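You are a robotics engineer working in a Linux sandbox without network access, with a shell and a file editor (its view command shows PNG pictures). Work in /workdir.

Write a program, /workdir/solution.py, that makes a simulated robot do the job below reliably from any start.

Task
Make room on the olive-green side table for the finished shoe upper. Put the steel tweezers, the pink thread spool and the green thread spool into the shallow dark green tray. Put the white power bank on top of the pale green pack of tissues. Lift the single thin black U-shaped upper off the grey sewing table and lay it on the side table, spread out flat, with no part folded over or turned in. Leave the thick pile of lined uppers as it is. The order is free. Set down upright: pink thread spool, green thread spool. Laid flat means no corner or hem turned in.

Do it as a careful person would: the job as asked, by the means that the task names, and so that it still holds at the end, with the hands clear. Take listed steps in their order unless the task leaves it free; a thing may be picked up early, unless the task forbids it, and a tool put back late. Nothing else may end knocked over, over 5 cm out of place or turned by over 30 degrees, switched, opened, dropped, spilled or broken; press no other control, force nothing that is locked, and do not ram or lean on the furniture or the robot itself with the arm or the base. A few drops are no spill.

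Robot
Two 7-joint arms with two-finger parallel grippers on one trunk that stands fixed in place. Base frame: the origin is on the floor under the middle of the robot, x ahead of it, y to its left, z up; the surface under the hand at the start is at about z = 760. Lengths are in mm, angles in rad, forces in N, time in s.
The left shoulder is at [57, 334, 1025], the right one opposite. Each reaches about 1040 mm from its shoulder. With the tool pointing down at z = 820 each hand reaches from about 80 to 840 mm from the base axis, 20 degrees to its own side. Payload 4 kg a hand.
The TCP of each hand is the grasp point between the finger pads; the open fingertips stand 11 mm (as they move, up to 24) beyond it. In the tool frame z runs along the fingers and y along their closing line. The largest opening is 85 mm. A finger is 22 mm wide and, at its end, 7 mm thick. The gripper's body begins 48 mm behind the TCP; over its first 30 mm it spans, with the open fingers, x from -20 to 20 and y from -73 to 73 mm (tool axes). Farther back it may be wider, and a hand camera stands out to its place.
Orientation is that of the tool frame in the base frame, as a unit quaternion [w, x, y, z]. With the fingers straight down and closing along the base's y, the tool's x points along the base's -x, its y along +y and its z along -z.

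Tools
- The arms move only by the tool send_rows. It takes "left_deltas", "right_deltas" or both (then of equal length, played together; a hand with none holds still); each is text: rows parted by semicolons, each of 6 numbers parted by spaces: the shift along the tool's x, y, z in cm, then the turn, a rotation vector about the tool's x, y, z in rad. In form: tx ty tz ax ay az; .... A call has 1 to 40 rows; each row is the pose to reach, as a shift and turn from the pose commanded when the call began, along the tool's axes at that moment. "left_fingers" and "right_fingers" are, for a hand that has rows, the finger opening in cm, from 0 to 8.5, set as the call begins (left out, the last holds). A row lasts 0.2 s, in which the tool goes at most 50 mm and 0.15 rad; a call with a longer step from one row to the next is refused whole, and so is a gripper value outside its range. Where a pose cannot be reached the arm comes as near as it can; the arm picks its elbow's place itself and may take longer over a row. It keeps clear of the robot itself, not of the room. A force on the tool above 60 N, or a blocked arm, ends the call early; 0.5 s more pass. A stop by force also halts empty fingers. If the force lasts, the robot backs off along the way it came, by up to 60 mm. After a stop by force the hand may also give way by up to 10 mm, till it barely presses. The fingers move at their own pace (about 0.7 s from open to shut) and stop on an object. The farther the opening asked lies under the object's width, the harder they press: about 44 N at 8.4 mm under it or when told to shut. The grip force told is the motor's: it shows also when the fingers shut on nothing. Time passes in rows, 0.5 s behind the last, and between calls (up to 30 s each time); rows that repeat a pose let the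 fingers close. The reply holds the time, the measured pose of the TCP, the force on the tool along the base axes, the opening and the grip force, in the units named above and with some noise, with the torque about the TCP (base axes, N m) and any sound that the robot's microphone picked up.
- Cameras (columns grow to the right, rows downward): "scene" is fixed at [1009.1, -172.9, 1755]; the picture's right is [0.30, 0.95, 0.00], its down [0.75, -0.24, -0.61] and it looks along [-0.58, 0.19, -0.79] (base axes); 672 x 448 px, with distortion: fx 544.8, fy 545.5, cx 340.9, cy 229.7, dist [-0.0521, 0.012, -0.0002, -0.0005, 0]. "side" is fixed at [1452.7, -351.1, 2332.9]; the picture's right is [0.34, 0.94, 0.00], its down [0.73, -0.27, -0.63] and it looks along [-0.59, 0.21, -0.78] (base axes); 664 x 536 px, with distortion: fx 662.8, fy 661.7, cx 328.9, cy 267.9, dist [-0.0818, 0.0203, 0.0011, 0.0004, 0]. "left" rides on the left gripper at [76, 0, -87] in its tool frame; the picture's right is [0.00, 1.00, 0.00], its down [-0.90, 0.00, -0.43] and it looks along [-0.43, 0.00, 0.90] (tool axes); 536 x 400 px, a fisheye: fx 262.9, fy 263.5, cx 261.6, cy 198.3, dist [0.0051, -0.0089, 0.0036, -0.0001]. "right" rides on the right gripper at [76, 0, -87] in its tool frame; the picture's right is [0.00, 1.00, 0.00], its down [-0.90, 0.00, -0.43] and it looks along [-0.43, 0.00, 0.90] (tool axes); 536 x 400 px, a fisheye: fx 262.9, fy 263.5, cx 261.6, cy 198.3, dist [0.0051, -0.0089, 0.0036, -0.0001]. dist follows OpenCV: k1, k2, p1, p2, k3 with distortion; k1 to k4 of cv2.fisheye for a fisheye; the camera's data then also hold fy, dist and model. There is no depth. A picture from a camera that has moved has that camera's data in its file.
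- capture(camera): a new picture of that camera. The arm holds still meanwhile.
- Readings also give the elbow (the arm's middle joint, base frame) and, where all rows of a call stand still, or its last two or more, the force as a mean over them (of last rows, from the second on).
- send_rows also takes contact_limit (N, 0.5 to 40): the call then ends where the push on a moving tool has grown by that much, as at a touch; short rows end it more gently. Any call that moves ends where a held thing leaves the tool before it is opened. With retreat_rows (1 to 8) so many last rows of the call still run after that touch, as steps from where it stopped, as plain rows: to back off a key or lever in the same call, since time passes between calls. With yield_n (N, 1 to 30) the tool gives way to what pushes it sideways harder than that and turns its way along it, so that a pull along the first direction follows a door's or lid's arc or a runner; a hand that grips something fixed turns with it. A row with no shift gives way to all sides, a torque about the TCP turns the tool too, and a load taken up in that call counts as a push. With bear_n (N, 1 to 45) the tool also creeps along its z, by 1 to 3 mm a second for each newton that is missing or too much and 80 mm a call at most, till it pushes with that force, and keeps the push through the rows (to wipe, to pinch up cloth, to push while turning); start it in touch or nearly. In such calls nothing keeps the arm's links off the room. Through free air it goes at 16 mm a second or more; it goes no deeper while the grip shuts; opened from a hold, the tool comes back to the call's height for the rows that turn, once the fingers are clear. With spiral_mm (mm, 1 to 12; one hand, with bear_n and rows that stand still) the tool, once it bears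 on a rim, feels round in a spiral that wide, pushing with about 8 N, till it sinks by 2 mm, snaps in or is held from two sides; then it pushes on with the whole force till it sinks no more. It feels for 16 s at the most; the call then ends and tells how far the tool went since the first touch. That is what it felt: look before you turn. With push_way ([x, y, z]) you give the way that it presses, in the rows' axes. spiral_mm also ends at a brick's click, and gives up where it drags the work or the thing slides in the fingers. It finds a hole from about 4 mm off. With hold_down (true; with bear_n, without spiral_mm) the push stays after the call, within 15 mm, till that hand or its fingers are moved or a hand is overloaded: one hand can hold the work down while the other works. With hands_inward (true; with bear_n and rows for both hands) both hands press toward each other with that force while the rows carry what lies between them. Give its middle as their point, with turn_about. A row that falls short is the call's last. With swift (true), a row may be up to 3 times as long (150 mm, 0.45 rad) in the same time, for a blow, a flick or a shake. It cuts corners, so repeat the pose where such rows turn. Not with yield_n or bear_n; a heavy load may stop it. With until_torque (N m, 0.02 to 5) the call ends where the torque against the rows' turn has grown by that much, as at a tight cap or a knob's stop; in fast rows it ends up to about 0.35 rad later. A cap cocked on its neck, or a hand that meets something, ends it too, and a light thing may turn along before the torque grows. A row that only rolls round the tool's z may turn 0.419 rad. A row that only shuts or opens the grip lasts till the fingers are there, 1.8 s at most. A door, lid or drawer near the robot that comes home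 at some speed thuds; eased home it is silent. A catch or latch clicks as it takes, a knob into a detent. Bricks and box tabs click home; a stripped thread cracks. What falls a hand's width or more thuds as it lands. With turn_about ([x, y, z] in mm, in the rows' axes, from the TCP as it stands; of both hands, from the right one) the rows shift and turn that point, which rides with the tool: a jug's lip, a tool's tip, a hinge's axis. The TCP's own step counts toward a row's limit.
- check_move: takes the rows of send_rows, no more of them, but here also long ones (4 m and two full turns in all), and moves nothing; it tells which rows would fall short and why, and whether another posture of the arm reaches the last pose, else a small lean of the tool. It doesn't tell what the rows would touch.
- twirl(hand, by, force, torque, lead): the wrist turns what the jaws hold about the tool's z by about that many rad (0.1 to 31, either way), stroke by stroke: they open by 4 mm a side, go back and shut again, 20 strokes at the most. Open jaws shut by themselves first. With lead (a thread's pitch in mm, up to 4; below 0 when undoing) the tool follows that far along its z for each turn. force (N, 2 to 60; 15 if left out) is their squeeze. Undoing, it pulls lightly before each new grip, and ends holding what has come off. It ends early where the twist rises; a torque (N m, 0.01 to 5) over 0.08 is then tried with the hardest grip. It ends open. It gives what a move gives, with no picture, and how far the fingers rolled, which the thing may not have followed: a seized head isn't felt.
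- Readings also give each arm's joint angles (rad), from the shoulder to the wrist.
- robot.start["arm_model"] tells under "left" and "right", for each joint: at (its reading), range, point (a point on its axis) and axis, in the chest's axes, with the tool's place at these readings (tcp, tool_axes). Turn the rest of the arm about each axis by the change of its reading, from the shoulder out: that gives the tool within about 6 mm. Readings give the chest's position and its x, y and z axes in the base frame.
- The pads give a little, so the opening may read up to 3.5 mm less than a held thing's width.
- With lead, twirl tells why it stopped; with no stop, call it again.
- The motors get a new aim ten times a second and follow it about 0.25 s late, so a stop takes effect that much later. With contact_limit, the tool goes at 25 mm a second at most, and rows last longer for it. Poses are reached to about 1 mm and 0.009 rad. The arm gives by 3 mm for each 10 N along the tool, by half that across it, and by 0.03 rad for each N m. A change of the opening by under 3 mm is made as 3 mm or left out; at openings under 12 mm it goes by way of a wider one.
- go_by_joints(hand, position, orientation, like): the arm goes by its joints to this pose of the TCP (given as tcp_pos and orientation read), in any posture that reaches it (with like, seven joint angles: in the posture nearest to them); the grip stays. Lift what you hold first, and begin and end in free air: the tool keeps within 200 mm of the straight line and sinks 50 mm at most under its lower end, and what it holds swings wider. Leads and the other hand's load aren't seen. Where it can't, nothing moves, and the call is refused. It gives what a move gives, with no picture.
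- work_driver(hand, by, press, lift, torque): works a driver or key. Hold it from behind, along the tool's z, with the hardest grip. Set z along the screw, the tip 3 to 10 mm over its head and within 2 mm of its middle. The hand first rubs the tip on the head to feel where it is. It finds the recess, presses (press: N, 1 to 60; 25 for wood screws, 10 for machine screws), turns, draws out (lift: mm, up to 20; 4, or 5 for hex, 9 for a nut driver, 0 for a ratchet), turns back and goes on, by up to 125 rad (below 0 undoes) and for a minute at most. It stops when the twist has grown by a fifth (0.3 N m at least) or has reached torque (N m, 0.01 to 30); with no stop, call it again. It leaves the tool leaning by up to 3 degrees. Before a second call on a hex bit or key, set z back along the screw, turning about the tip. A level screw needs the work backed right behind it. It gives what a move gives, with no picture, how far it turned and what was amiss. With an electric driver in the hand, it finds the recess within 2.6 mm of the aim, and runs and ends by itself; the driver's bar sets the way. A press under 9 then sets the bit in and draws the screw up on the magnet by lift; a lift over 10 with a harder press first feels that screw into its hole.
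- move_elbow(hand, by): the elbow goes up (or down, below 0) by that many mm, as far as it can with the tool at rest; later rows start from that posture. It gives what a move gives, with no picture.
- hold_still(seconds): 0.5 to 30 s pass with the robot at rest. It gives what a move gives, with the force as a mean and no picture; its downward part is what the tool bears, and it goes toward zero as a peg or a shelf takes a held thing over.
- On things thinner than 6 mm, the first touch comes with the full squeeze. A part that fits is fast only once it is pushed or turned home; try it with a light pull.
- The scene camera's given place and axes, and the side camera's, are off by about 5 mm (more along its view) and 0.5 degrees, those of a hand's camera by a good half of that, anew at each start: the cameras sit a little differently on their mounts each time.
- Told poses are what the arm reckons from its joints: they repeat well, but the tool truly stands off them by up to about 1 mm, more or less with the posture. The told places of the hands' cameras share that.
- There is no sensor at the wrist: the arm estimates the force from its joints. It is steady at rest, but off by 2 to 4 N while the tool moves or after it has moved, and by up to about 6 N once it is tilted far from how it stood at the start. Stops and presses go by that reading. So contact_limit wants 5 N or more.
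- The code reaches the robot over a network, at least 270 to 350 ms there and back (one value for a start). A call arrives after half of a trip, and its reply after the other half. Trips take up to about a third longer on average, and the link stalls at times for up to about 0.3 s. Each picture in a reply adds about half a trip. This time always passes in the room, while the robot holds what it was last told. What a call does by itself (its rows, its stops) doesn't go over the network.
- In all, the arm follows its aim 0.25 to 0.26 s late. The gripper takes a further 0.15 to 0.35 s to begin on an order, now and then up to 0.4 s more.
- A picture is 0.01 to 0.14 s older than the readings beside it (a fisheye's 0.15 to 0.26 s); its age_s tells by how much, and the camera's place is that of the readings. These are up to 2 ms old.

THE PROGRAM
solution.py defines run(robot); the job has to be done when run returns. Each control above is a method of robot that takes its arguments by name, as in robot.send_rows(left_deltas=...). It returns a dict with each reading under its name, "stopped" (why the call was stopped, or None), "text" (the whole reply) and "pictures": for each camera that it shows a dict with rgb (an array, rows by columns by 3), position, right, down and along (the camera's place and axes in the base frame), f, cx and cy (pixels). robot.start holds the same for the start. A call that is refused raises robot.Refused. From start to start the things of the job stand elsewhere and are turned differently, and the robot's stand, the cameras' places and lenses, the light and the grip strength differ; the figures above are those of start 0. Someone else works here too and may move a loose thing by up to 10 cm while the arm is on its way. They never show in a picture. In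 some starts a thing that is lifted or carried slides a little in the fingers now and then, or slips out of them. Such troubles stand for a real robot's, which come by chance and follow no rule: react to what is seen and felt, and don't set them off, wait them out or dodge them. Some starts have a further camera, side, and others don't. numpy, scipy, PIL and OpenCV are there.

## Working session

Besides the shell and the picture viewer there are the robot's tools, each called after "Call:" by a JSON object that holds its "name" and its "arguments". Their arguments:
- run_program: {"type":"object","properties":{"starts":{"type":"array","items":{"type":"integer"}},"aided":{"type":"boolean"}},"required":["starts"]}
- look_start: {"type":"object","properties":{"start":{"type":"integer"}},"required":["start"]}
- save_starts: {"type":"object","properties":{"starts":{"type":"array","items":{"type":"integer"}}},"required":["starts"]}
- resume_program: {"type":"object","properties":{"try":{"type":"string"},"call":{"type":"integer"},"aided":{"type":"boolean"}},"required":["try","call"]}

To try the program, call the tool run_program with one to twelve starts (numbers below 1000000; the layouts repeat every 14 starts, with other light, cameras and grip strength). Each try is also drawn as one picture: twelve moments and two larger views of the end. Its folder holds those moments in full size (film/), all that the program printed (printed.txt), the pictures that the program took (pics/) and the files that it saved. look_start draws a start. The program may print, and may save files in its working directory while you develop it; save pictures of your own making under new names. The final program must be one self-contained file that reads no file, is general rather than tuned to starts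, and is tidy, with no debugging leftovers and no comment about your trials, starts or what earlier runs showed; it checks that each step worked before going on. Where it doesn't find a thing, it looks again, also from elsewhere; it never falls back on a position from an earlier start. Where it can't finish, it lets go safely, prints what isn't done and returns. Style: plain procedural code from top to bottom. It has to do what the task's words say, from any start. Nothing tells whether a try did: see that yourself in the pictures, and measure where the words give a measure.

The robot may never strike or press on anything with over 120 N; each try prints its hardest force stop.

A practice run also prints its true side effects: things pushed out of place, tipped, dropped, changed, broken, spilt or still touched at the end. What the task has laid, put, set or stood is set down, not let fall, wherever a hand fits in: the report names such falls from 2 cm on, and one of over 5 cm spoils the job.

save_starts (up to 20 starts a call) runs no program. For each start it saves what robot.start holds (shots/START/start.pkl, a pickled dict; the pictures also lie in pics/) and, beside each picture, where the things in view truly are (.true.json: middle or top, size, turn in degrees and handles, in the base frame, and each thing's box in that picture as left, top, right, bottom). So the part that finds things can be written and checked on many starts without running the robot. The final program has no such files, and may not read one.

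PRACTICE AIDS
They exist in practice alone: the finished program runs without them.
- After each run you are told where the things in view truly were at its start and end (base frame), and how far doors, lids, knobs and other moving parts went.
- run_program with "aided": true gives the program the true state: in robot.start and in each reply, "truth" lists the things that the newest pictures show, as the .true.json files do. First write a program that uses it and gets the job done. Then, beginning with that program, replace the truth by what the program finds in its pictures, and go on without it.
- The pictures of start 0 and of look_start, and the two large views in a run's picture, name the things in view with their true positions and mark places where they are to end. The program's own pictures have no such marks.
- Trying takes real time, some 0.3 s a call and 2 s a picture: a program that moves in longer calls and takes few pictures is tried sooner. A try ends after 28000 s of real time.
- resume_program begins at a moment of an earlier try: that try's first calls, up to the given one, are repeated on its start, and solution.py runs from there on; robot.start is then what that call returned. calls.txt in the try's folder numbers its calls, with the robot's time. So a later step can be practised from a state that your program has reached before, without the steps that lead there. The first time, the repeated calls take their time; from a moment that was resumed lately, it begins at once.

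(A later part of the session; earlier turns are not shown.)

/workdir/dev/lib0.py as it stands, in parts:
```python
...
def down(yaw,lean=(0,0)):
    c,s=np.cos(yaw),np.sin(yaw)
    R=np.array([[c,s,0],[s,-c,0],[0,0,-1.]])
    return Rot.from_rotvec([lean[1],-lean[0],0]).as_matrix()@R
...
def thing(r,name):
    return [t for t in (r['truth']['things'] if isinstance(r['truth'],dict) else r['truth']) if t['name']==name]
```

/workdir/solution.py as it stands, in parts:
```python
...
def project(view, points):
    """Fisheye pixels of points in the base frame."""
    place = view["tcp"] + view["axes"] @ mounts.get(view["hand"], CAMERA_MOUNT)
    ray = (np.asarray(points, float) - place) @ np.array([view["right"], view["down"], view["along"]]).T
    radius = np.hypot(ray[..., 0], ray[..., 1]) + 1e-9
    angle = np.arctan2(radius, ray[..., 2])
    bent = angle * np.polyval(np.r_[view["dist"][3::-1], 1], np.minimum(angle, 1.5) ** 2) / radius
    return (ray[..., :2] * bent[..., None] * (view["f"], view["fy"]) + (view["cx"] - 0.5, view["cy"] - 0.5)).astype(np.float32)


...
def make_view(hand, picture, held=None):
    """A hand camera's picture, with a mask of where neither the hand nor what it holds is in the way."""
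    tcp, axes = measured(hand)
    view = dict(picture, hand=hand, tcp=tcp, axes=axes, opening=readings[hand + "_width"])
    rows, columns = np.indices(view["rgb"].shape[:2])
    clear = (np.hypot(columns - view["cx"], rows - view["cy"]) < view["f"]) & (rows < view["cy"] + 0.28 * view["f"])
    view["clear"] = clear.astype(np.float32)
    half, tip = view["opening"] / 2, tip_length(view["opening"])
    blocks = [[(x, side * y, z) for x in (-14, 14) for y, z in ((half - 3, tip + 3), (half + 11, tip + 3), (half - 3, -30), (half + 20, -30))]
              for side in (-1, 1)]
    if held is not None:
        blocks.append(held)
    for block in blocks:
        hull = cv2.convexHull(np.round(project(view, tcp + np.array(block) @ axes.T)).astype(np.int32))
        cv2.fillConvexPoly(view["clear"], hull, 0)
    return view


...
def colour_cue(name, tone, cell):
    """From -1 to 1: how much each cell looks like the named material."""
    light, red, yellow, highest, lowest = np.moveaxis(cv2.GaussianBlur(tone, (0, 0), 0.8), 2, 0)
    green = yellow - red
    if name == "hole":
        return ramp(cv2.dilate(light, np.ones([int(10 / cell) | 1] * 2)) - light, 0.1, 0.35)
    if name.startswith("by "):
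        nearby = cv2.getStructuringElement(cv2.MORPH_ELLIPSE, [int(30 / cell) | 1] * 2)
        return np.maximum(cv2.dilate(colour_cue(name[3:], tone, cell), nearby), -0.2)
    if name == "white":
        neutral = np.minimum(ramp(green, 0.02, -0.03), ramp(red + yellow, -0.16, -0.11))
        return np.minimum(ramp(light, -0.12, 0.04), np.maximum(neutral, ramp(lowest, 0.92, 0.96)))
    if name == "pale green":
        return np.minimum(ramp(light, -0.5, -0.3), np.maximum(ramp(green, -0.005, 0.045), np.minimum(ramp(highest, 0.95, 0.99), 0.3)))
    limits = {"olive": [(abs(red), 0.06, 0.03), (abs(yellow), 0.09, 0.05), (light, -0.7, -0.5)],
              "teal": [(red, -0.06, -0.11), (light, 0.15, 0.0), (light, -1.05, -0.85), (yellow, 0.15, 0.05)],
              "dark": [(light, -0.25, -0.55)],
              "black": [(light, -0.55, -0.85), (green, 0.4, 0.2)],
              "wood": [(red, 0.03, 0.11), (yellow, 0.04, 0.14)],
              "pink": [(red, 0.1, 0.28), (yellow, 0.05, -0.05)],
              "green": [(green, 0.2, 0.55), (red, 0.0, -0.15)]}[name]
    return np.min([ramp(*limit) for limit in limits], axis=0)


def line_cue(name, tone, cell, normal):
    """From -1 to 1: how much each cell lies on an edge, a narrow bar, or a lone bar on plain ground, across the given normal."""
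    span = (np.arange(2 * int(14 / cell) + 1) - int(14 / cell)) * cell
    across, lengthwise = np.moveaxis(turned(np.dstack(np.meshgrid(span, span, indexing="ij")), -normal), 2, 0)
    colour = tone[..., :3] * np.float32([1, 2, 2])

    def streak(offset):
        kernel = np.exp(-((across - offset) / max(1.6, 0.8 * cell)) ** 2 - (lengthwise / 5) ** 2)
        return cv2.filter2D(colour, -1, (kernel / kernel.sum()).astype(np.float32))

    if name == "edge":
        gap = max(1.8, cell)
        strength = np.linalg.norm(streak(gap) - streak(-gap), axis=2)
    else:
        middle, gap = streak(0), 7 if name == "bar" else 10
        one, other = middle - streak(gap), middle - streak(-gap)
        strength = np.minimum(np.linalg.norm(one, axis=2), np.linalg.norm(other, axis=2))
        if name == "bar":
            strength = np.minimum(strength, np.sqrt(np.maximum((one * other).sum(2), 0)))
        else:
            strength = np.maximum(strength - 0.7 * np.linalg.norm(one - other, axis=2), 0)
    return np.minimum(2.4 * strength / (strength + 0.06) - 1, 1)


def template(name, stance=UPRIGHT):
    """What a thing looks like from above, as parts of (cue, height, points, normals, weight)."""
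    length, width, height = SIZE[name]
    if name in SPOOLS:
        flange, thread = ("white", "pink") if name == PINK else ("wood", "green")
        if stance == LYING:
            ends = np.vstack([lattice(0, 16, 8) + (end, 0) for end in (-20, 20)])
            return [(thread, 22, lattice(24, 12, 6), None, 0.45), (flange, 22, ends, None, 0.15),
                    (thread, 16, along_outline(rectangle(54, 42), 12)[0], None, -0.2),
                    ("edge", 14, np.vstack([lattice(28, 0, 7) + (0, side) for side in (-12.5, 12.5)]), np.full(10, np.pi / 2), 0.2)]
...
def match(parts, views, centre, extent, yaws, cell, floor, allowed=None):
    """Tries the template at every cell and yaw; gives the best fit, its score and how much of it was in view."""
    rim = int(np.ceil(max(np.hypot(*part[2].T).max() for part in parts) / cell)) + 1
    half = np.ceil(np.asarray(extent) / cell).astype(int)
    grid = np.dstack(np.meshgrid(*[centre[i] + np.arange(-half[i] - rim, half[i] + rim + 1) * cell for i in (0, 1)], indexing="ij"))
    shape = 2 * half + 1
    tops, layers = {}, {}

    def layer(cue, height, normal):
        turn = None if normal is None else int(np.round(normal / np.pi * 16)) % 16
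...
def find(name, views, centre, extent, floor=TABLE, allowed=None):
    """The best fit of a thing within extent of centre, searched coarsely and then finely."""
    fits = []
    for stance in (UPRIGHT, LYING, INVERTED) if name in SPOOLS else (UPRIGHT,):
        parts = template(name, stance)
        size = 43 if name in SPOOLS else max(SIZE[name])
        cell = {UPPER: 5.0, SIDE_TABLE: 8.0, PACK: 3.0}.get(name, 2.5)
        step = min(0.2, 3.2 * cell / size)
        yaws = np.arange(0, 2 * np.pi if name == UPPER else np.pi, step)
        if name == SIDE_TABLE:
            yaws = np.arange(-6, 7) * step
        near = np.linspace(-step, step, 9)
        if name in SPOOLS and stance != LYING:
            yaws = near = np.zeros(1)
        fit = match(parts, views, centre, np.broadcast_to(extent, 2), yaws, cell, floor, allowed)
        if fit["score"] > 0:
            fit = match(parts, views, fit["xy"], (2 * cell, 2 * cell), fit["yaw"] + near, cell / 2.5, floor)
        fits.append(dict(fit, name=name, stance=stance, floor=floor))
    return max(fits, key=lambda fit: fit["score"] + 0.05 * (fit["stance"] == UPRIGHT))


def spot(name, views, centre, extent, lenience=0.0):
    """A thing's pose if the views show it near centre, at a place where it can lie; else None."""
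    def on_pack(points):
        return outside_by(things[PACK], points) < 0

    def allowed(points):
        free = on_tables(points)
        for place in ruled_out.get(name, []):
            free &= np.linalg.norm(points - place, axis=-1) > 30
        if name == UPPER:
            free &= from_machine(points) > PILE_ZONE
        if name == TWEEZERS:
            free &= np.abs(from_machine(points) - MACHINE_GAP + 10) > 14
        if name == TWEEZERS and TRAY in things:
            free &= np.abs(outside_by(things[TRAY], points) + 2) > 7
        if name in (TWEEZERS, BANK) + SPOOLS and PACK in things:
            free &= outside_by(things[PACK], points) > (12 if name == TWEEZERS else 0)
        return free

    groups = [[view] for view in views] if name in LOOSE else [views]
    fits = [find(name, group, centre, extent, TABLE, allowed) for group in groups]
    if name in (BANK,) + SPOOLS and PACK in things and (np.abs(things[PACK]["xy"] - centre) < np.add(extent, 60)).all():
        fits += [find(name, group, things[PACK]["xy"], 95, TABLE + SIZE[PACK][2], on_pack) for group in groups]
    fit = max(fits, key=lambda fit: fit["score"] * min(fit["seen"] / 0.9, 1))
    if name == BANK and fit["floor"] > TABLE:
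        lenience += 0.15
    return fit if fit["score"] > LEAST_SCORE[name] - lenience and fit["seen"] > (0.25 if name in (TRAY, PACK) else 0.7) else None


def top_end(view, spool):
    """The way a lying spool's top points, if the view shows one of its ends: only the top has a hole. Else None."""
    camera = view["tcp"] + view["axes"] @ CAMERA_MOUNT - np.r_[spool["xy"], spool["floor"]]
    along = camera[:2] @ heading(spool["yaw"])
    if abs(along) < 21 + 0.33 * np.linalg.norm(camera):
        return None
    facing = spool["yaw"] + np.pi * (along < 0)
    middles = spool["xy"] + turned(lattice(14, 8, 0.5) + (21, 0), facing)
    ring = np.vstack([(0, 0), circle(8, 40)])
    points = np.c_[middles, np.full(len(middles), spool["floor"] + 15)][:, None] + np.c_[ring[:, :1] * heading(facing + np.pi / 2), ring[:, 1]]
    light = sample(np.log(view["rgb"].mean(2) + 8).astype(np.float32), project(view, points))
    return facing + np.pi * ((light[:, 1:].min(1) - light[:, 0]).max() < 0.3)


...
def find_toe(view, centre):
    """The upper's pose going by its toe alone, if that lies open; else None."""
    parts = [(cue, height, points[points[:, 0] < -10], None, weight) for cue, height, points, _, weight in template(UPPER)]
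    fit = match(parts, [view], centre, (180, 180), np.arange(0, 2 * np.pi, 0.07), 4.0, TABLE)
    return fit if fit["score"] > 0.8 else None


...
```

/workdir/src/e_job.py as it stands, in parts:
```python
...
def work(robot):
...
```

```bash
cd /workdir && cp -r src dev/src_bak4 && cat > src/a_head.py <<'EOF'
"""Clear the side table into the tray and onto the tissues, then lay the shoe upper flat on it.

Things are found by fitting outlines and colours to the hand cameras' pictures, first from afar and again from close by
before each grip and each set-down. Every step is followed by a look, and is done again if it did not work.

A hand pose is (x, y, z, yaw, pitch): yaw is the side of the hand that its camera is on, and pitch leans the fingers
toward that side. The line along which the fingers close always stays level.
"""
from collections import Counter
from itertools import product

import cv2
import numpy as np
from scipy.spatial import cKDTree
from scipy.spatial.transform import Rotation

# The robot
HANDS = ("left", "right")
SHOULDER = {"left": np.array([57.0, 334.0, 1025.0]), "right": np.array([57.0, -334.0, 1025.0])}
INWARD = {"left": -1, "right": 1}  # the sense of a turn toward the other arm
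UPPER_ARM, FOREARM, TOOL = 421.0, 314.0, 309.5
POSTURE = [0, 0.3, 0, 1.4, 0, 1.45, 0]  # joint angles with the elbow on top and room to turn either way
CAMERA_MOUNT = np.array([76.0, 0.0, -87.0])
BLEED = 0.9  # pixels by which a bright background eats into a dark outline
FINGER_PROFILE = [(0, 22), (8, 22), (18, -20)]  # outward from a finger's pad, and along the tool
HAND_HULL = np.array([(x, y, z) for x in (-20, 20) for y, z in ((-55, 20), (55, 20), (-73, -48), (73, -48))]
                     + [(100, y, -90) for y in (-25, 25)]
                     + [(50 * np.cos(a), 50 * np.sin(a), z) for a in np.arange(8) * np.pi / 4 for z in (-170, -260)])

# The workplace
TABLE = 760.0
MACHINE_GAP = 550  # from the side table's edge across the sewing table to the machine's head
MACHINE_HEIGHT = 310
PILE_ZONE = 220  # the pile of lined uppers lies within this of the machine's head
TWEEZERS, PINK, GREEN = "tweezers", "pink spool", "green spool"
BANK, TRAY, PACK = "power bank", "tray", "pack of tissues"
UPPER, SIDE_TABLE = "shoe upper", "side table"
SPOOLS = (PINK, GREEN)
LOOSE = (TWEEZERS, PINK, GREEN, BANK)
UPRIGHT, LYING, INVERTED = "upright", "lying", "inverted"
SIZE = {TWEEZERS: (120, 9, 7), PINK: (28, 28, 43), GREEN: (28, 28, 43), BANK: (95, 62, 20),
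        TRAY: (148, 99, 11), PACK: (183, 100, 24), UPPER: (290, 290, 2), SIDE_TABLE: (540, 690, 0)}
UPPER_HALF = [(-145, 0), (-143, 35), (-132, 60), (-108, 84), (-60, 103), (-16, 115), (111, 144), (124, 61),
              (122, 41), (112, 22), (87, 7), (58, 6), (9, 22), (-10, 20), (-18, 12), (-20, 0)]
UPPER_OUTLINE = np.array(UPPER_HALF + [(u, -v) for u, v in UPPER_HALF[-2:0:-1]], float)

# Looking
LEAST_SCORE = {TWEEZERS: 0.65, PINK: 0.65, GREEN: 0.65, BANK: 0.62, TRAY: 0.5, PACK: 0.45, UPPER: 0.5, SIDE_TABLE: 0.4}
LENIENCE = 0.1  # a find from afar may score this much less, since a close look follows
LOOKOUTS = [{"left": (430, 370, 1090, 0, 0), "right": (430, -240, 1090, 0, 0)},
            {"left": (600, 370, 1090, 0, 0.2), "right": (600, -200, 1090, 0, 0.2)},
            {"left": (560, 560, 1000, 0.4, 0), "right": (480, 0, 1000, 0.6, 0)},
            {"left": (340, 520, 1000, 1.2, 0), "right": (360, -40, 1000, 1.4, 0)},
            {"left": (620, 220, 980, -0.2, 0.2), "right": (440, -330, 1000, 0.3, 0)}]
PARK = {"left": (380, 640, 1050, 0.5, 0), "right": (400, -520, 1130, 0, 0)}

# Handling
OPENING = {TWEEZERS: 30, PINK: 60, GREEN: 60, BANK: 85}
HELD_WIDTH = {TWEEZERS: 9, PINK: 27, GREEN: 27, BANK: 62}
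TIP_GAP = {TWEEZERS: 0.7, PINK: 13, GREEN: 13, BANK: 3.5}  # the fingertips' height over a held thing's underside
FROM_ABOVE = (0, 0, 40)  # the grip from which the fingertips go down on top of a thing
DESTINATION = {TWEEZERS: TRAY, PINK: TRAY, GREEN: TRAY, BANK: PACK}
HEAD_START = {BANK: 28, TWEEZERS: 18, PINK: 0, GREEN: 0}  # spools go last: nothing is then carried over them
TRAY_SLOT = {TWEEZERS: (0, 22), PINK: (34, -17), GREEN: (-34, -17)}
HOVER = 890.0  # TCP height for close looks and for going about empty-handed
LIFT = 58.0  # how high a thing is carried
PITCHES = (0.0, 0.2, -0.2, 0.4, -0.4)
STOOP = -0.55  # the pitch at which a lying spool is taken, to stand it up a quarter turn later
PINCH_AT = (-100, 0)  # where on the upper's toe it is pinched, in its own frame
PINCH_OPENING = 60
HANGING = 1045.0  # TCP height at which the upper hangs clear of the tables
LAYING = [(240, 1030), (120, 965), (-30, 850), (-100, 797)]  # heelward from the middle of its place, and TCP height

# What is known so far
readings = {}  # the robot's latest readings
aim = {}  # per hand: the place, axes and yaw last commanded
mounts = {}  # per hand: its camera's true seat
olive = {}  # per hand: the side table's colour in its camera
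things = {}  # per name: where the thing was last seen, and how it lay
ruled_out = {}  # per name: places where it was looked for in vain
set_by_hand = set()  # the things that were last set down, not let slip
awkward = Counter()  # per (name, hand, kind of drop): attempts that left the thing where it was


# ---------------------------------------------------------------- geometry

def wrap(angle, period=2 * np.pi):
    return (angle + period / 2) % period - period / 2


def heading(angle):
    return np.array([np.cos(angle), np.sin(angle)])


def turned(points, angle):
    c, s = heading(angle)
    return np.asarray(points, float) @ np.array([[c, s], [-s, c]])


def to_base(thing, points):
    return thing["xy"] + turned(points, thing["yaw"])


def to_own(thing, points):
    return turned(np.asarray(points, float) - thing["xy"], -thing["yaw"])


def rectangle(length, width):
    return np.array([(-1, -1), (-1, 1), (1, 1), (1, -1)]) * (length / 2, width / 2)


def circle(radius, count=16):
    return radius * heading(-np.arange(count) * 2 * np.pi / count).T


def lattice(length, width, step):
    """Points that fill a rectangle round the origin, about step apart."""
    axes = [np.linspace(-side / 2, side / 2, int(side // step) + 1) if side >= step else [0.0]
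            for side in (length, width)]
    return np.stack(np.meshgrid(*axes, indexing="ij"), -1).reshape(-1, 2)


def along_outline(outline, step):
    """Evenly spread points on a clockwise outline, each with the angle of its outward normal."""
    closed = np.vstack([outline, outline[:1]])
    sides = np.diff(closed, axis=0)
    marks = np.r_[0, np.cumsum(np.hypot(*sides.T))]
    count = int(np.ceil(marks[-1] / step))
    at = (np.arange(count) + 0.5) / count * marks[-1]
    points = np.c_[np.interp(at, marks, closed[:, 0]), np.interp(at, marks, closed[:, 1])]
    side = sides[np.searchsorted(marks, at) - 1]
    return points, np.arctan2(side[:, 0], -side[:, 1])


def outside_by(thing, points):
    """How far points lie outside a thing's footprint; negative inside."""
    own = to_own(thing, points)
    length, width, height = SIZE[thing["name"]]
    if thing["stance"] == LYING:
        length = height
    elif thing["name"] in SPOOLS:
        return np.linalg.norm(own, axis=-1) - width / 2
    over = np.abs(own) - (length / 2, width / 2)
    return np.linalg.norm(np.maximum(over, 0), axis=-1) + np.minimum(over.max(-1), 0)


def from_machine(points):
    """How far points stand to the left of the sewing machine's head."""
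    return to_own(things[SIDE_TABLE], points)[..., 1] + SIZE[SIDE_TABLE][1] / 2 + MACHINE_GAP


def on_tables(points):
    depth, width, _ = SIZE[SIDE_TABLE]
    own = to_own(things[SIDE_TABLE], points)
    return (np.abs(own[..., 0]) < depth / 2) & (own[..., 1] < width / 2) & (from_machine(points) > 30)


def tool_axes(yaw, pitch):
    c, s, cp, sp = np.cos(yaw), np.sin(yaw), np.cos(pitch), np.sin(pitch)
    return np.array([[cp * c, s, sp * c], [cp * s, -c, sp * s], [sp, 0.0, -cp]])


def tip_length(opening):
    """How far the fingertips stand beyond the TCP; they swing on 57 mm links."""
    return np.sqrt(57.0**2 - (opening / 2 - 5.5) ** 2) - 32.5


def tip_depth(opening, pitch):
    """How far the lowest corner of the 22 mm wide fingertips lies under the TCP."""
    return tip_length(opening) * np.cos(pitch) + 11 * abs(np.sin(pitch))


def measured(hand):
    w, x, y, z = readings[hand + "_orientation"]
    return np.array(readings[hand + "_tcp_pos"], float), Rotation.from_quat([x, y, z, w]).as_matrix()
EOF
cat > src/b_vision.py <<'EOF'


# ---------------------------------------------------------------- seeing

def project(view, points):
    """Fisheye pixels of points in the base frame."""
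    place = view["tcp"] + view["axes"] @ mounts.get(view["hand"], CAMERA_MOUNT)
    ray = (np.asarray(points, float) - place) @ np.array([view["right"], view["down"], view["along"]]).T
    radius = np.hypot(ray[..., 0], ray[..., 1]) + 1e-9
    angle = np.arctan2(radius, ray[..., 2])
    bent = angle * np.polyval(np.r_[view["dist"][3::-1], 1], np.minimum(angle, 1.5) ** 2) / radius
    pixels = ray[..., :2] * bent[..., None] * (view["f"], view["fy"]) + (view["cx"] - 0.5, view["cy"] - 0.5)
    return pixels.astype(np.float32)


def sample(image, pixels):
    flat = pixels if pixels.ndim == 3 else pixels[None]
    values = cv2.remap(image, flat[..., 0], flat[..., 1], cv2.INTER_LINEAR)
    return values if pixels.ndim == 3 else values[0]


def lightness(view):
    return np.log(view["rgb"].mean(2) + 8).astype(np.float32)


def make_view(hand, picture, held=None):
    """A hand camera's picture, with a mask of where neither the hand nor what it holds is in the way."""
    tcp, axes = measured(hand)
    view = dict(picture, hand=hand, tcp=tcp, axes=axes, opening=readings[hand + "_width"])
    rows, columns = np.indices(view["rgb"].shape[:2])
    clear = (np.hypot(columns - view["cx"], rows - view["cy"]) < view["f"]) & (rows < view["cy"] + 0.28 * view["f"])
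    view["clear"] = clear.astype(np.float32)
    half, tip = view["opening"] / 2, tip_length(view["opening"])
    finger = [(half - 3, tip + 3), (half + 11, tip + 3), (half - 3, -30), (half + 20, -30)]
    blocks = [[(x, side * y, z) for x in (-14, 14) for y, z in finger] for side in (-1, 1)]
    if held is not None:
        blocks.append(held)
    for block in blocks:
        hull = cv2.convexHull(np.round(project(view, tcp + np.array(block) @ axes.T)).astype(np.int32))
        cv2.fillConvexPoly(view["clear"], hull, 0)
    return view


def seat_camera(hand, views):
    """Finds the camera's true seat from the outline of the open fingers."""
    brightest = np.max([lightness(view) for view in views], axis=0)
    view = views[-1]
    half, tip = view["opening"] / 2, tip_length(view["opening"])
    corners = np.array([(11, half + 7, tip - 9), (11, half + 7, tip), (11, half, tip),
                        (-11, half, tip), (-11, half, tip - 25)])
    share = np.linspace(0.15, 0.85, 7)[:, None]
    edge = np.concatenate([a + share * (b - a) for a, b in zip(corners, corners[1:])])
    onward = np.repeat(np.diff(corners, axis=0), len(share), axis=0) * 0.01
    points = view["tcp"] + np.vstack([edge, edge * (1, -1, 1)]) @ view["axes"].T
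    onward = np.vstack([onward, -onward * (1, -1, 1)]) @ view["axes"].T
    mounts[hand] = CAMERA_MOUNT
    for step, count, gap in ((1.0, 10, 2.5), (0.25, 5, 1.2)):
        shifts = (np.indices([2 * count + 1] * 3).reshape(3, -1).T - count) * step
        moved = points[None] - (shifts @ view["axes"].T)[:, None]
        pixels = project(view, moved)
        tangent = project(view, moved + onward) - pixels
        outward = tangent[..., ::-1] * np.float32([-1, 1]) / np.linalg.norm(tangent, axis=2, keepdims=True)
        outside = sample(brightest, pixels + (gap - BLEED) * outward)
        inside = sample(brightest, pixels - (gap + BLEED) * outward)
        mounts[hand] = mounts[hand] + shifts[np.argmax(np.tanh(outside - inside).sum(1))]


def balance_colours(hand, views):
    """Takes the prevailing colour at table height ahead of the left shoulder, the side table's, as the reference."""
    patch = lattice(300, 160, 10) + (490, 210)
    colours = []
    for view in views:
        pixels = project(view, np.c_[patch, np.full(len(patch), TABLE)])
        colours.append(sample(view["rgb"], pixels)[sample(view["clear"], pixels) > 0.9])
    olive[hand] = np.log(np.median(np.vstack(colours), axis=0) + 8).astype(np.float32)


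def top_view(view, grid, height):
    """The view on a level grid, and each cell's weight.

    A cell holds lightness, red-green and green-blue against the side table, then the highest and the lowest channel.
    """
    points = np.dstack([grid, np.full(grid.shape[:2], height)])
    pixels = project(view, points)
    rgb = sample(cv2.GaussianBlur(view["rgb"].astype(np.float32), (0, 0), 0.6), pixels)
    logs = np.log(rgb + 8) - olive[view["hand"]]
    tone = np.dstack([logs.mean(2), logs[..., 0] - logs[..., 1], logs[..., 1] - logs[..., 2],
                      rgb.max(2) / 255, rgb.min(2) / 255])
    distance = np.linalg.norm(points - view["tcp"] - view["axes"] @ CAMERA_MOUNT, axis=2)
    return tone, ((sample(view["clear"], pixels) > 0.99) * (300 / distance) ** 3).astype(np.float32)


def ramp(value, no, yes):
    return np.clip((value - no) / (yes - no), 0, 1) * 2 - 1


def colour_cue(name, tone, cell):
    """From -1 to 1: how much each cell looks like the named material."""
    light, red, yellow, highest, lowest = np.moveaxis(cv2.GaussianBlur(tone, (0, 0), 0.8), 2, 0)
    green = yellow - red
    if name == "hole":
        return ramp(cv2.dilate(light, np.ones([int(10 / cell) | 1] * 2)) - light, 0.1, 0.35)
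    if name.startswith("by "):
        nearby = cv2.getStructuringElement(cv2.MORPH_ELLIPSE, [int(30 / cell) | 1] * 2)
        return np.maximum(cv2.dilate(colour_cue(name[3:], tone, cell), nearby), -0.2)
    if name == "white":
        neutral = np.minimum(ramp(green, 0.02, -0.03), ramp(red + yellow, -0.16, -0.11))
        return np.minimum(ramp(light, -0.12, 0.04), np.maximum(neutral, ramp(lowest, 0.92, 0.96)))
    if name == "pale green":
        washed_out = np.minimum(ramp(highest, 0.95, 0.99), 0.3)
        return np.minimum(ramp(light, -0.5, -0.3), np.maximum(ramp(green, -0.005, 0.045), washed_out))
    limits = {"olive": [(abs(red), 0.06, 0.03), (abs(yellow), 0.09, 0.05), (light, -0.7, -0.5)],
              "teal": [(red, -0.06, -0.11), (light, 0.15, 0.0), (light, -1.05, -0.85), (yellow, 0.15, 0.05)],
              "dark": [(light, -0.25, -0.55)],
              "black": [(light, -0.55, -0.85), (green, 0.4, 0.2)],
              "wood": [(red, 0.03, 0.11), (yellow, 0.04, 0.14)],
              "pink": [(red, 0.1, 0.28), (yellow, 0.05, -0.05)],
              "green": [(green, 0.2, 0.55), (red, 0.0, -0.15)]}[name]
    return np.min([ramp(*limit) for limit in limits], axis=0)


def streak(tone, cell, normal, offset):
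    """The mean colour along a short line that lies offset from each cell, across the normal."""
    span = (np.arange(2 * int(14 / cell) + 1) - int(14 / cell)) * cell
    across, lengthwise = np.moveaxis(turned(np.dstack(np.meshgrid(span, span, indexing="ij")), -normal), 2, 0)
    kernel = np.exp(-((across - offset) / max(1.6, 0.8 * cell)) ** 2 - (lengthwise / 5) ** 2)
    return cv2.filter2D(tone[..., :3] * np.float32([1, 2, 2]), -1, (kernel / kernel.sum()).astype(np.float32))


def line_cue(name, tone, cell, normal):
    """From -1 to 1: how much each cell lies on an edge, a narrow bar or a lone bar on plain ground."""
    gap = {"edge": max(1.8, cell), "bar": 7, "lone bar": 10}[name]
    one, other = streak(tone, cell, normal, gap), streak(tone, cell, normal, -gap)
    if name == "edge":
        strength = np.linalg.norm(one - other, axis=2)
    else:
        middle = streak(tone, cell, normal, 0)
        one, other = middle - one, middle - other
        strength = np.minimum(np.linalg.norm(one, axis=2), np.linalg.norm(other, axis=2))
        if name == "bar":
            strength = np.minimum(strength, np.sqrt(np.maximum((one * other).sum(2), 0)))
        else:
            strength = np.maximum(strength - 0.7 * np.linalg.norm(one - other, axis=2), 0)
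    return np.minimum(2.4 * strength / (strength + 0.06) - 1, 1)


def ring(name, offset, step):
    """Points and normals on a thing's rectangular outline, grown by offset."""
    length, width, _ = SIZE[name]
    return along_outline(rectangle(length + 2 * offset, width + 2 * offset), step)


def lengthwise(points):
    """Points on lines along a thing's length, with their normals."""
    return points, np.full(len(points), np.pi / 2)


def template(name, stance=UPRIGHT):
    """What a thing looks like from above, as parts of (cue, height, points, normals, weight)."""
    length, width, height = SIZE[name]
    if name in SPOOLS:
        flange, thread = ("white", "pink") if name == PINK else ("wood", "green")
        if stance == LYING:
            ends = np.vstack([lattice(0, 16, 8) + (end, 0) for end in (-20, 20)])
            flanks = np.vstack([lattice(28, 0, 7) + (0, side) for side in (-12.5, 12.5)])
            return [(thread, 22, lattice(24, 12, 6), None, 0.45),
                    (flange, 22, ends, None, 0.15),
                    (thread, 16, along_outline(rectangle(54, 42), 12)[0], None, -0.2),
                    ("edge", 14, *lengthwise(flanks), 0.2)]
        return [(flange, height, circle(9, 12), None, 0.33),
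                ("hole", height, circle(1, 3), None, 0.2 if stance == UPRIGHT else -0.2),
                ("edge", height, *along_outline(circle(14.2), 5.6), 0.27),
                ("by " + thread, 16, circle(1, 3), None, 0.2)]
    if name == TWEEZERS:
        beyond = np.array([(-77, 0), (-71, 0), (-65, 0), (65, 0), (71, 0), (77, 0)])
        return [("bar", 4, *lengthwise(lattice(116, 0, 4)), 0.5),
                ("bar", 4, *lengthwise(beyond), -0.2),
                ("lone bar", 4, *lengthwise(lattice(100, 0, 10)), 0.18),
                ("black", 4, lattice(90, 22, 11), None, -0.12)]
    if name == UPPER:
        points, normals = along_outline(UPPER_OUTLINE, 18)
        body = np.array([(u, v * (u + 330) / 330) for u, v in lattice(180, 130, 45) if u < -40 or abs(v) > 50])
        return [("black", height, points - 5 * heading(normals).T, None, 0.4),
                ("black", height, points + 5 * heading(normals).T, None, -0.4),
                ("black", height, body, None, 0.2)]
    if name == SIDE_TABLE:
        return [("olive", 0, ring(name, -12, 25)[0], None, 0.45),
                ("olive", 0, ring(name, 12, 25)[0], None, -0.35),
                ("black", 0, lattice(500, 0, 25) - (0, width / 2 + 10), None, 0.2)]
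    inside = lattice(length - 24, width - 24, width / 5)
    if name == TRAY:
        return [("edge", height - 2, *ring(name, 0, 9), 0.38),
                ("teal", 3, inside, None, 0.22),
                ("dark", height - 2, ring(name, -3, 9)[0], None, 0.22),
                ("dark", height - 2, ring(name, 4, 9)[0], None, -0.18)]
    colour, face = ("pale green", ring(name, -9, 12)[0]) if name == PACK else ("white", inside)
    return [("edge", height - 2, *ring(name, 0, 8), 0.45),
            (colour, height, face, None, 0.35),
            (colour, height, ring(name, 10, 12)[0], None, -0.2)]


def blend(tops, shape, cell, cue, turn):
    """One cue merged over several top views, and the cells that any of them shows; turn is in sixteenths of pi."""
    total, weights = np.zeros((2, *shape), np.float32)
    for tone, weight in tops:
        value = colour_cue(cue, tone, cell) if turn is None else line_cue(cue, tone, cell, turn * np.pi / 16)
        total += weight * value
        weights += weight
    return total / (weights + 1e-6), weights > 0


def probes(parts, yaw, cell):
    """A turned template point by point: ((height, cue, turn), the offset in cells, weight)."""
    listed = []
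    for cue, height, points, normals, weight in parts:
        for k, offset in enumerate(np.round(turned(points, yaw) / cell).astype(int)):
            turn = None if normals is None else int(np.round((normals[k] + yaw) / np.pi * 16)) % 16
            listed.append(((height, cue, turn), offset, weight / len(points)))
    return listed


def match(parts, views, centre, extent, yaws, cell, floor, barred=None):
    """Tries the template at every cell and yaw; gives the best fit, its score and how much of it was in view."""
    rim = int(np.ceil(max(np.hypot(*part[2].T).max() for part in parts) / cell)) + 1
    half = np.ceil(np.broadcast_to(extent, 2) / cell).astype(int)
    axes = [centre[i] + np.arange(-half[i] - rim, half[i] + rim + 1) * cell for i in (0, 1)]
    grid = np.dstack(np.meshgrid(*axes, indexing="ij"))
    places = grid[rim:-rim, rim:-rim]
    rows, columns = places.shape[:2]
    excluded = barred(places) if barred else np.zeros((rows, columns), bool)
    tops, layers = {}, {}
    for height in {part[1] for part in parts}:
        tops[height] = [top for top in (top_view(view, grid, floor + height) for view in views) if top[1].any()]
    best = (-np.inf, 0.0, (0, 0))
    for yaw in yaws:
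        score = np.zeros((rows, columns), np.float32)
        for key, offset, weight in probes(parts, yaw, cell):
            if key not in layers:
                layers[key] = blend(tops[key[0]], grid.shape[:2], cell, *key[1:])
            i, j = offset + rim
            score += weight * layers[key][0][i:i + rows, j:j + columns]
        score[excluded] = -9
        score = cv2.GaussianBlur(score, (0, 0), 0.6)
        peak = np.unravel_index(np.argmax(score), score.shape)
        if score[peak] > best[0]:
            best = (score[peak], yaw, peak)
    score, yaw, peak = best
    seen = sum(abs(weight) * layers[key][1][tuple(offset + rim + peak)]
               for key, offset, weight in probes(parts, yaw, cell))
    return {"xy": places[peak], "yaw": yaw, "score": float(score / max(seen, 0.45)), "seen": seen}


def find(name, views, centre, extent, floor=TABLE, barred=None):
    """The best fit of a thing within extent of centre, searched coarsely and then finely."""
    cell = {UPPER: 5.0, SIDE_TABLE: 8.0, PACK: 3.0}.get(name, 2.5)
    step = min(0.2, 3.2 * cell / max(SIZE[name]))
    fits = []
    for stance in (UPRIGHT, LYING, INVERTED) if name in SPOOLS else (UPRIGHT,):
        yaws = np.arange(0, 2 * np.pi if name == UPPER else np.pi, step)
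        near = np.linspace(-step, step, 9)
        if name == SIDE_TABLE:
            yaws = np.arange(-6, 7) * step
        if name in SPOOLS and stance != LYING:
            yaws = near = np.zeros(1)
        parts = template(name, stance)
        fit = match(parts, views, centre, extent, yaws, cell, floor, barred)
        if fit["score"] > 0:
            fit = match(parts, views, fit["xy"], 2 * cell, fit["yaw"] + near, cell / 2.5, floor)
        fits.append(dict(fit, name=name, stance=stance, floor=floor))
    return max(fits, key=lambda fit: fit["score"] + 0.05 * (fit["stance"] == UPRIGHT))


def barred_for(name, points):
    """Which points can't be a thing's middle at table height: off the tables, ruled out, or on a look-alike."""
    barred = ~on_tables(points)
    for place in ruled_out.get(name, []):
        barred |= np.linalg.norm(points - place, axis=-1) <= 30
    if name == UPPER:
        barred |= from_machine(points) <= PILE_ZONE
    if name == TWEEZERS:
        barred |= np.abs(from_machine(points) - MACHINE_GAP + 10) <= 14  # the slit between the tables
    if name == TWEEZERS and TRAY in things:
        barred |= np.abs(outside_by(things[TRAY], points) + 2) <= 7
    if name in LOOSE and PACK in things:
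        barred |= outside_by(things[PACK], points) <= (12 if name == TWEEZERS else 0)
    return barred


def off_pack(points):
    return outside_by(things[PACK], points) >= 0


def spot(name, views, centre, extent, lenience=0.0):
    """A thing's pose if the views show it near centre, at a place where it can lie; else None."""
    groups = [[view] for view in views] if name in LOOSE else [views]
    fits = [find(name, group, centre, extent, TABLE, lambda points: barred_for(name, points)) for group in groups]
    pack_near = PACK in things and (np.abs(things[PACK]["xy"] - centre) < np.add(extent, 60)).all()
    if pack_near and name in (BANK, PINK, GREEN):
        fits += [find(name, group, things[PACK]["xy"], 95, TABLE + SIZE[PACK][2], off_pack) for group in groups]
    fit = max(fits, key=lambda fit: fit["score"] * min(fit["seen"] / 0.9, 1))
    if name == BANK and fit["floor"] > TABLE:
        lenience += 0.15  # white on pale green stands out less
    if fit["score"] > LEAST_SCORE[name] - lenience and fit["seen"] > (0.25 if name in (TRAY, PACK) else 0.7):
        return fit
    return None


def top_end(view, spool):
    """The way a lying spool's top points, if the view shows one of its ends: only the top has a hole. Else None."""
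    camera = view["tcp"] + view["axes"] @ CAMERA_MOUNT - np.r_[spool["xy"], spool["floor"]]
    along = camera[:2] @ heading(spool["yaw"])
    if abs(along) < 21 + 0.33 * np.linalg.norm(camera):
        return None
    facing = spool["yaw"] + np.pi * (along < 0)
    middles = spool["xy"] + turned(lattice(14, 8, 0.5) + (21, 0), facing)
    middles = np.c_[middles, np.full(len(middles), spool["floor"] + 15)]
    disc = np.vstack([(0, 0), circle(8, 40)])
    points = middles[:, None] + np.c_[disc[:, :1] * heading(facing + np.pi / 2), disc[:, 1]]
    light = sample(lightness(view), project(view, points))
    has_hole = (light[:, 1:].min(1) - light[:, 0]).max() >= 0.3
    return facing if has_hole else facing + np.pi


def black_patch(view, centre):
    """The points round centre that show black cloth, how deep in it each lies, and which are the main patch's core."""
    grid = centre + lattice(720, 720, 3).reshape(241, 241, 2)
    tone, weight = top_view(view, grid, TABLE + SIZE[UPPER][2])
    black = (colour_cue("black", tone, 3) > 0) & (weight > 0) & on_tables(grid) & (from_machine(grid) > PILE_ZONE)
    depth = 3 * cv2.distanceTransform(black.astype(np.uint8), cv2.DIST_L2, 5)
    labels = cv2.connectedComponents((depth > 18).astype(np.uint8))[1]
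    largest = 1 + np.argmax(np.bincount(labels.ravel(), minlength=2)[1:])
    return grid[black], depth[black], labels[black] == largest


def find_toe(view, centre):
    """The upper's pose going by its toe alone, if that lies open; else None."""
    parts = [(cue, height, points[points[:, 0] < -10], None, weight)
             for cue, height, points, _, weight in template(UPPER)]
    fit = match(parts, [view], centre, 180, np.arange(0, 2 * np.pi, 0.07), 4.0, TABLE)
    return fit if fit["score"] > 0.8 else None
EOF
```

```text
(no output)
```

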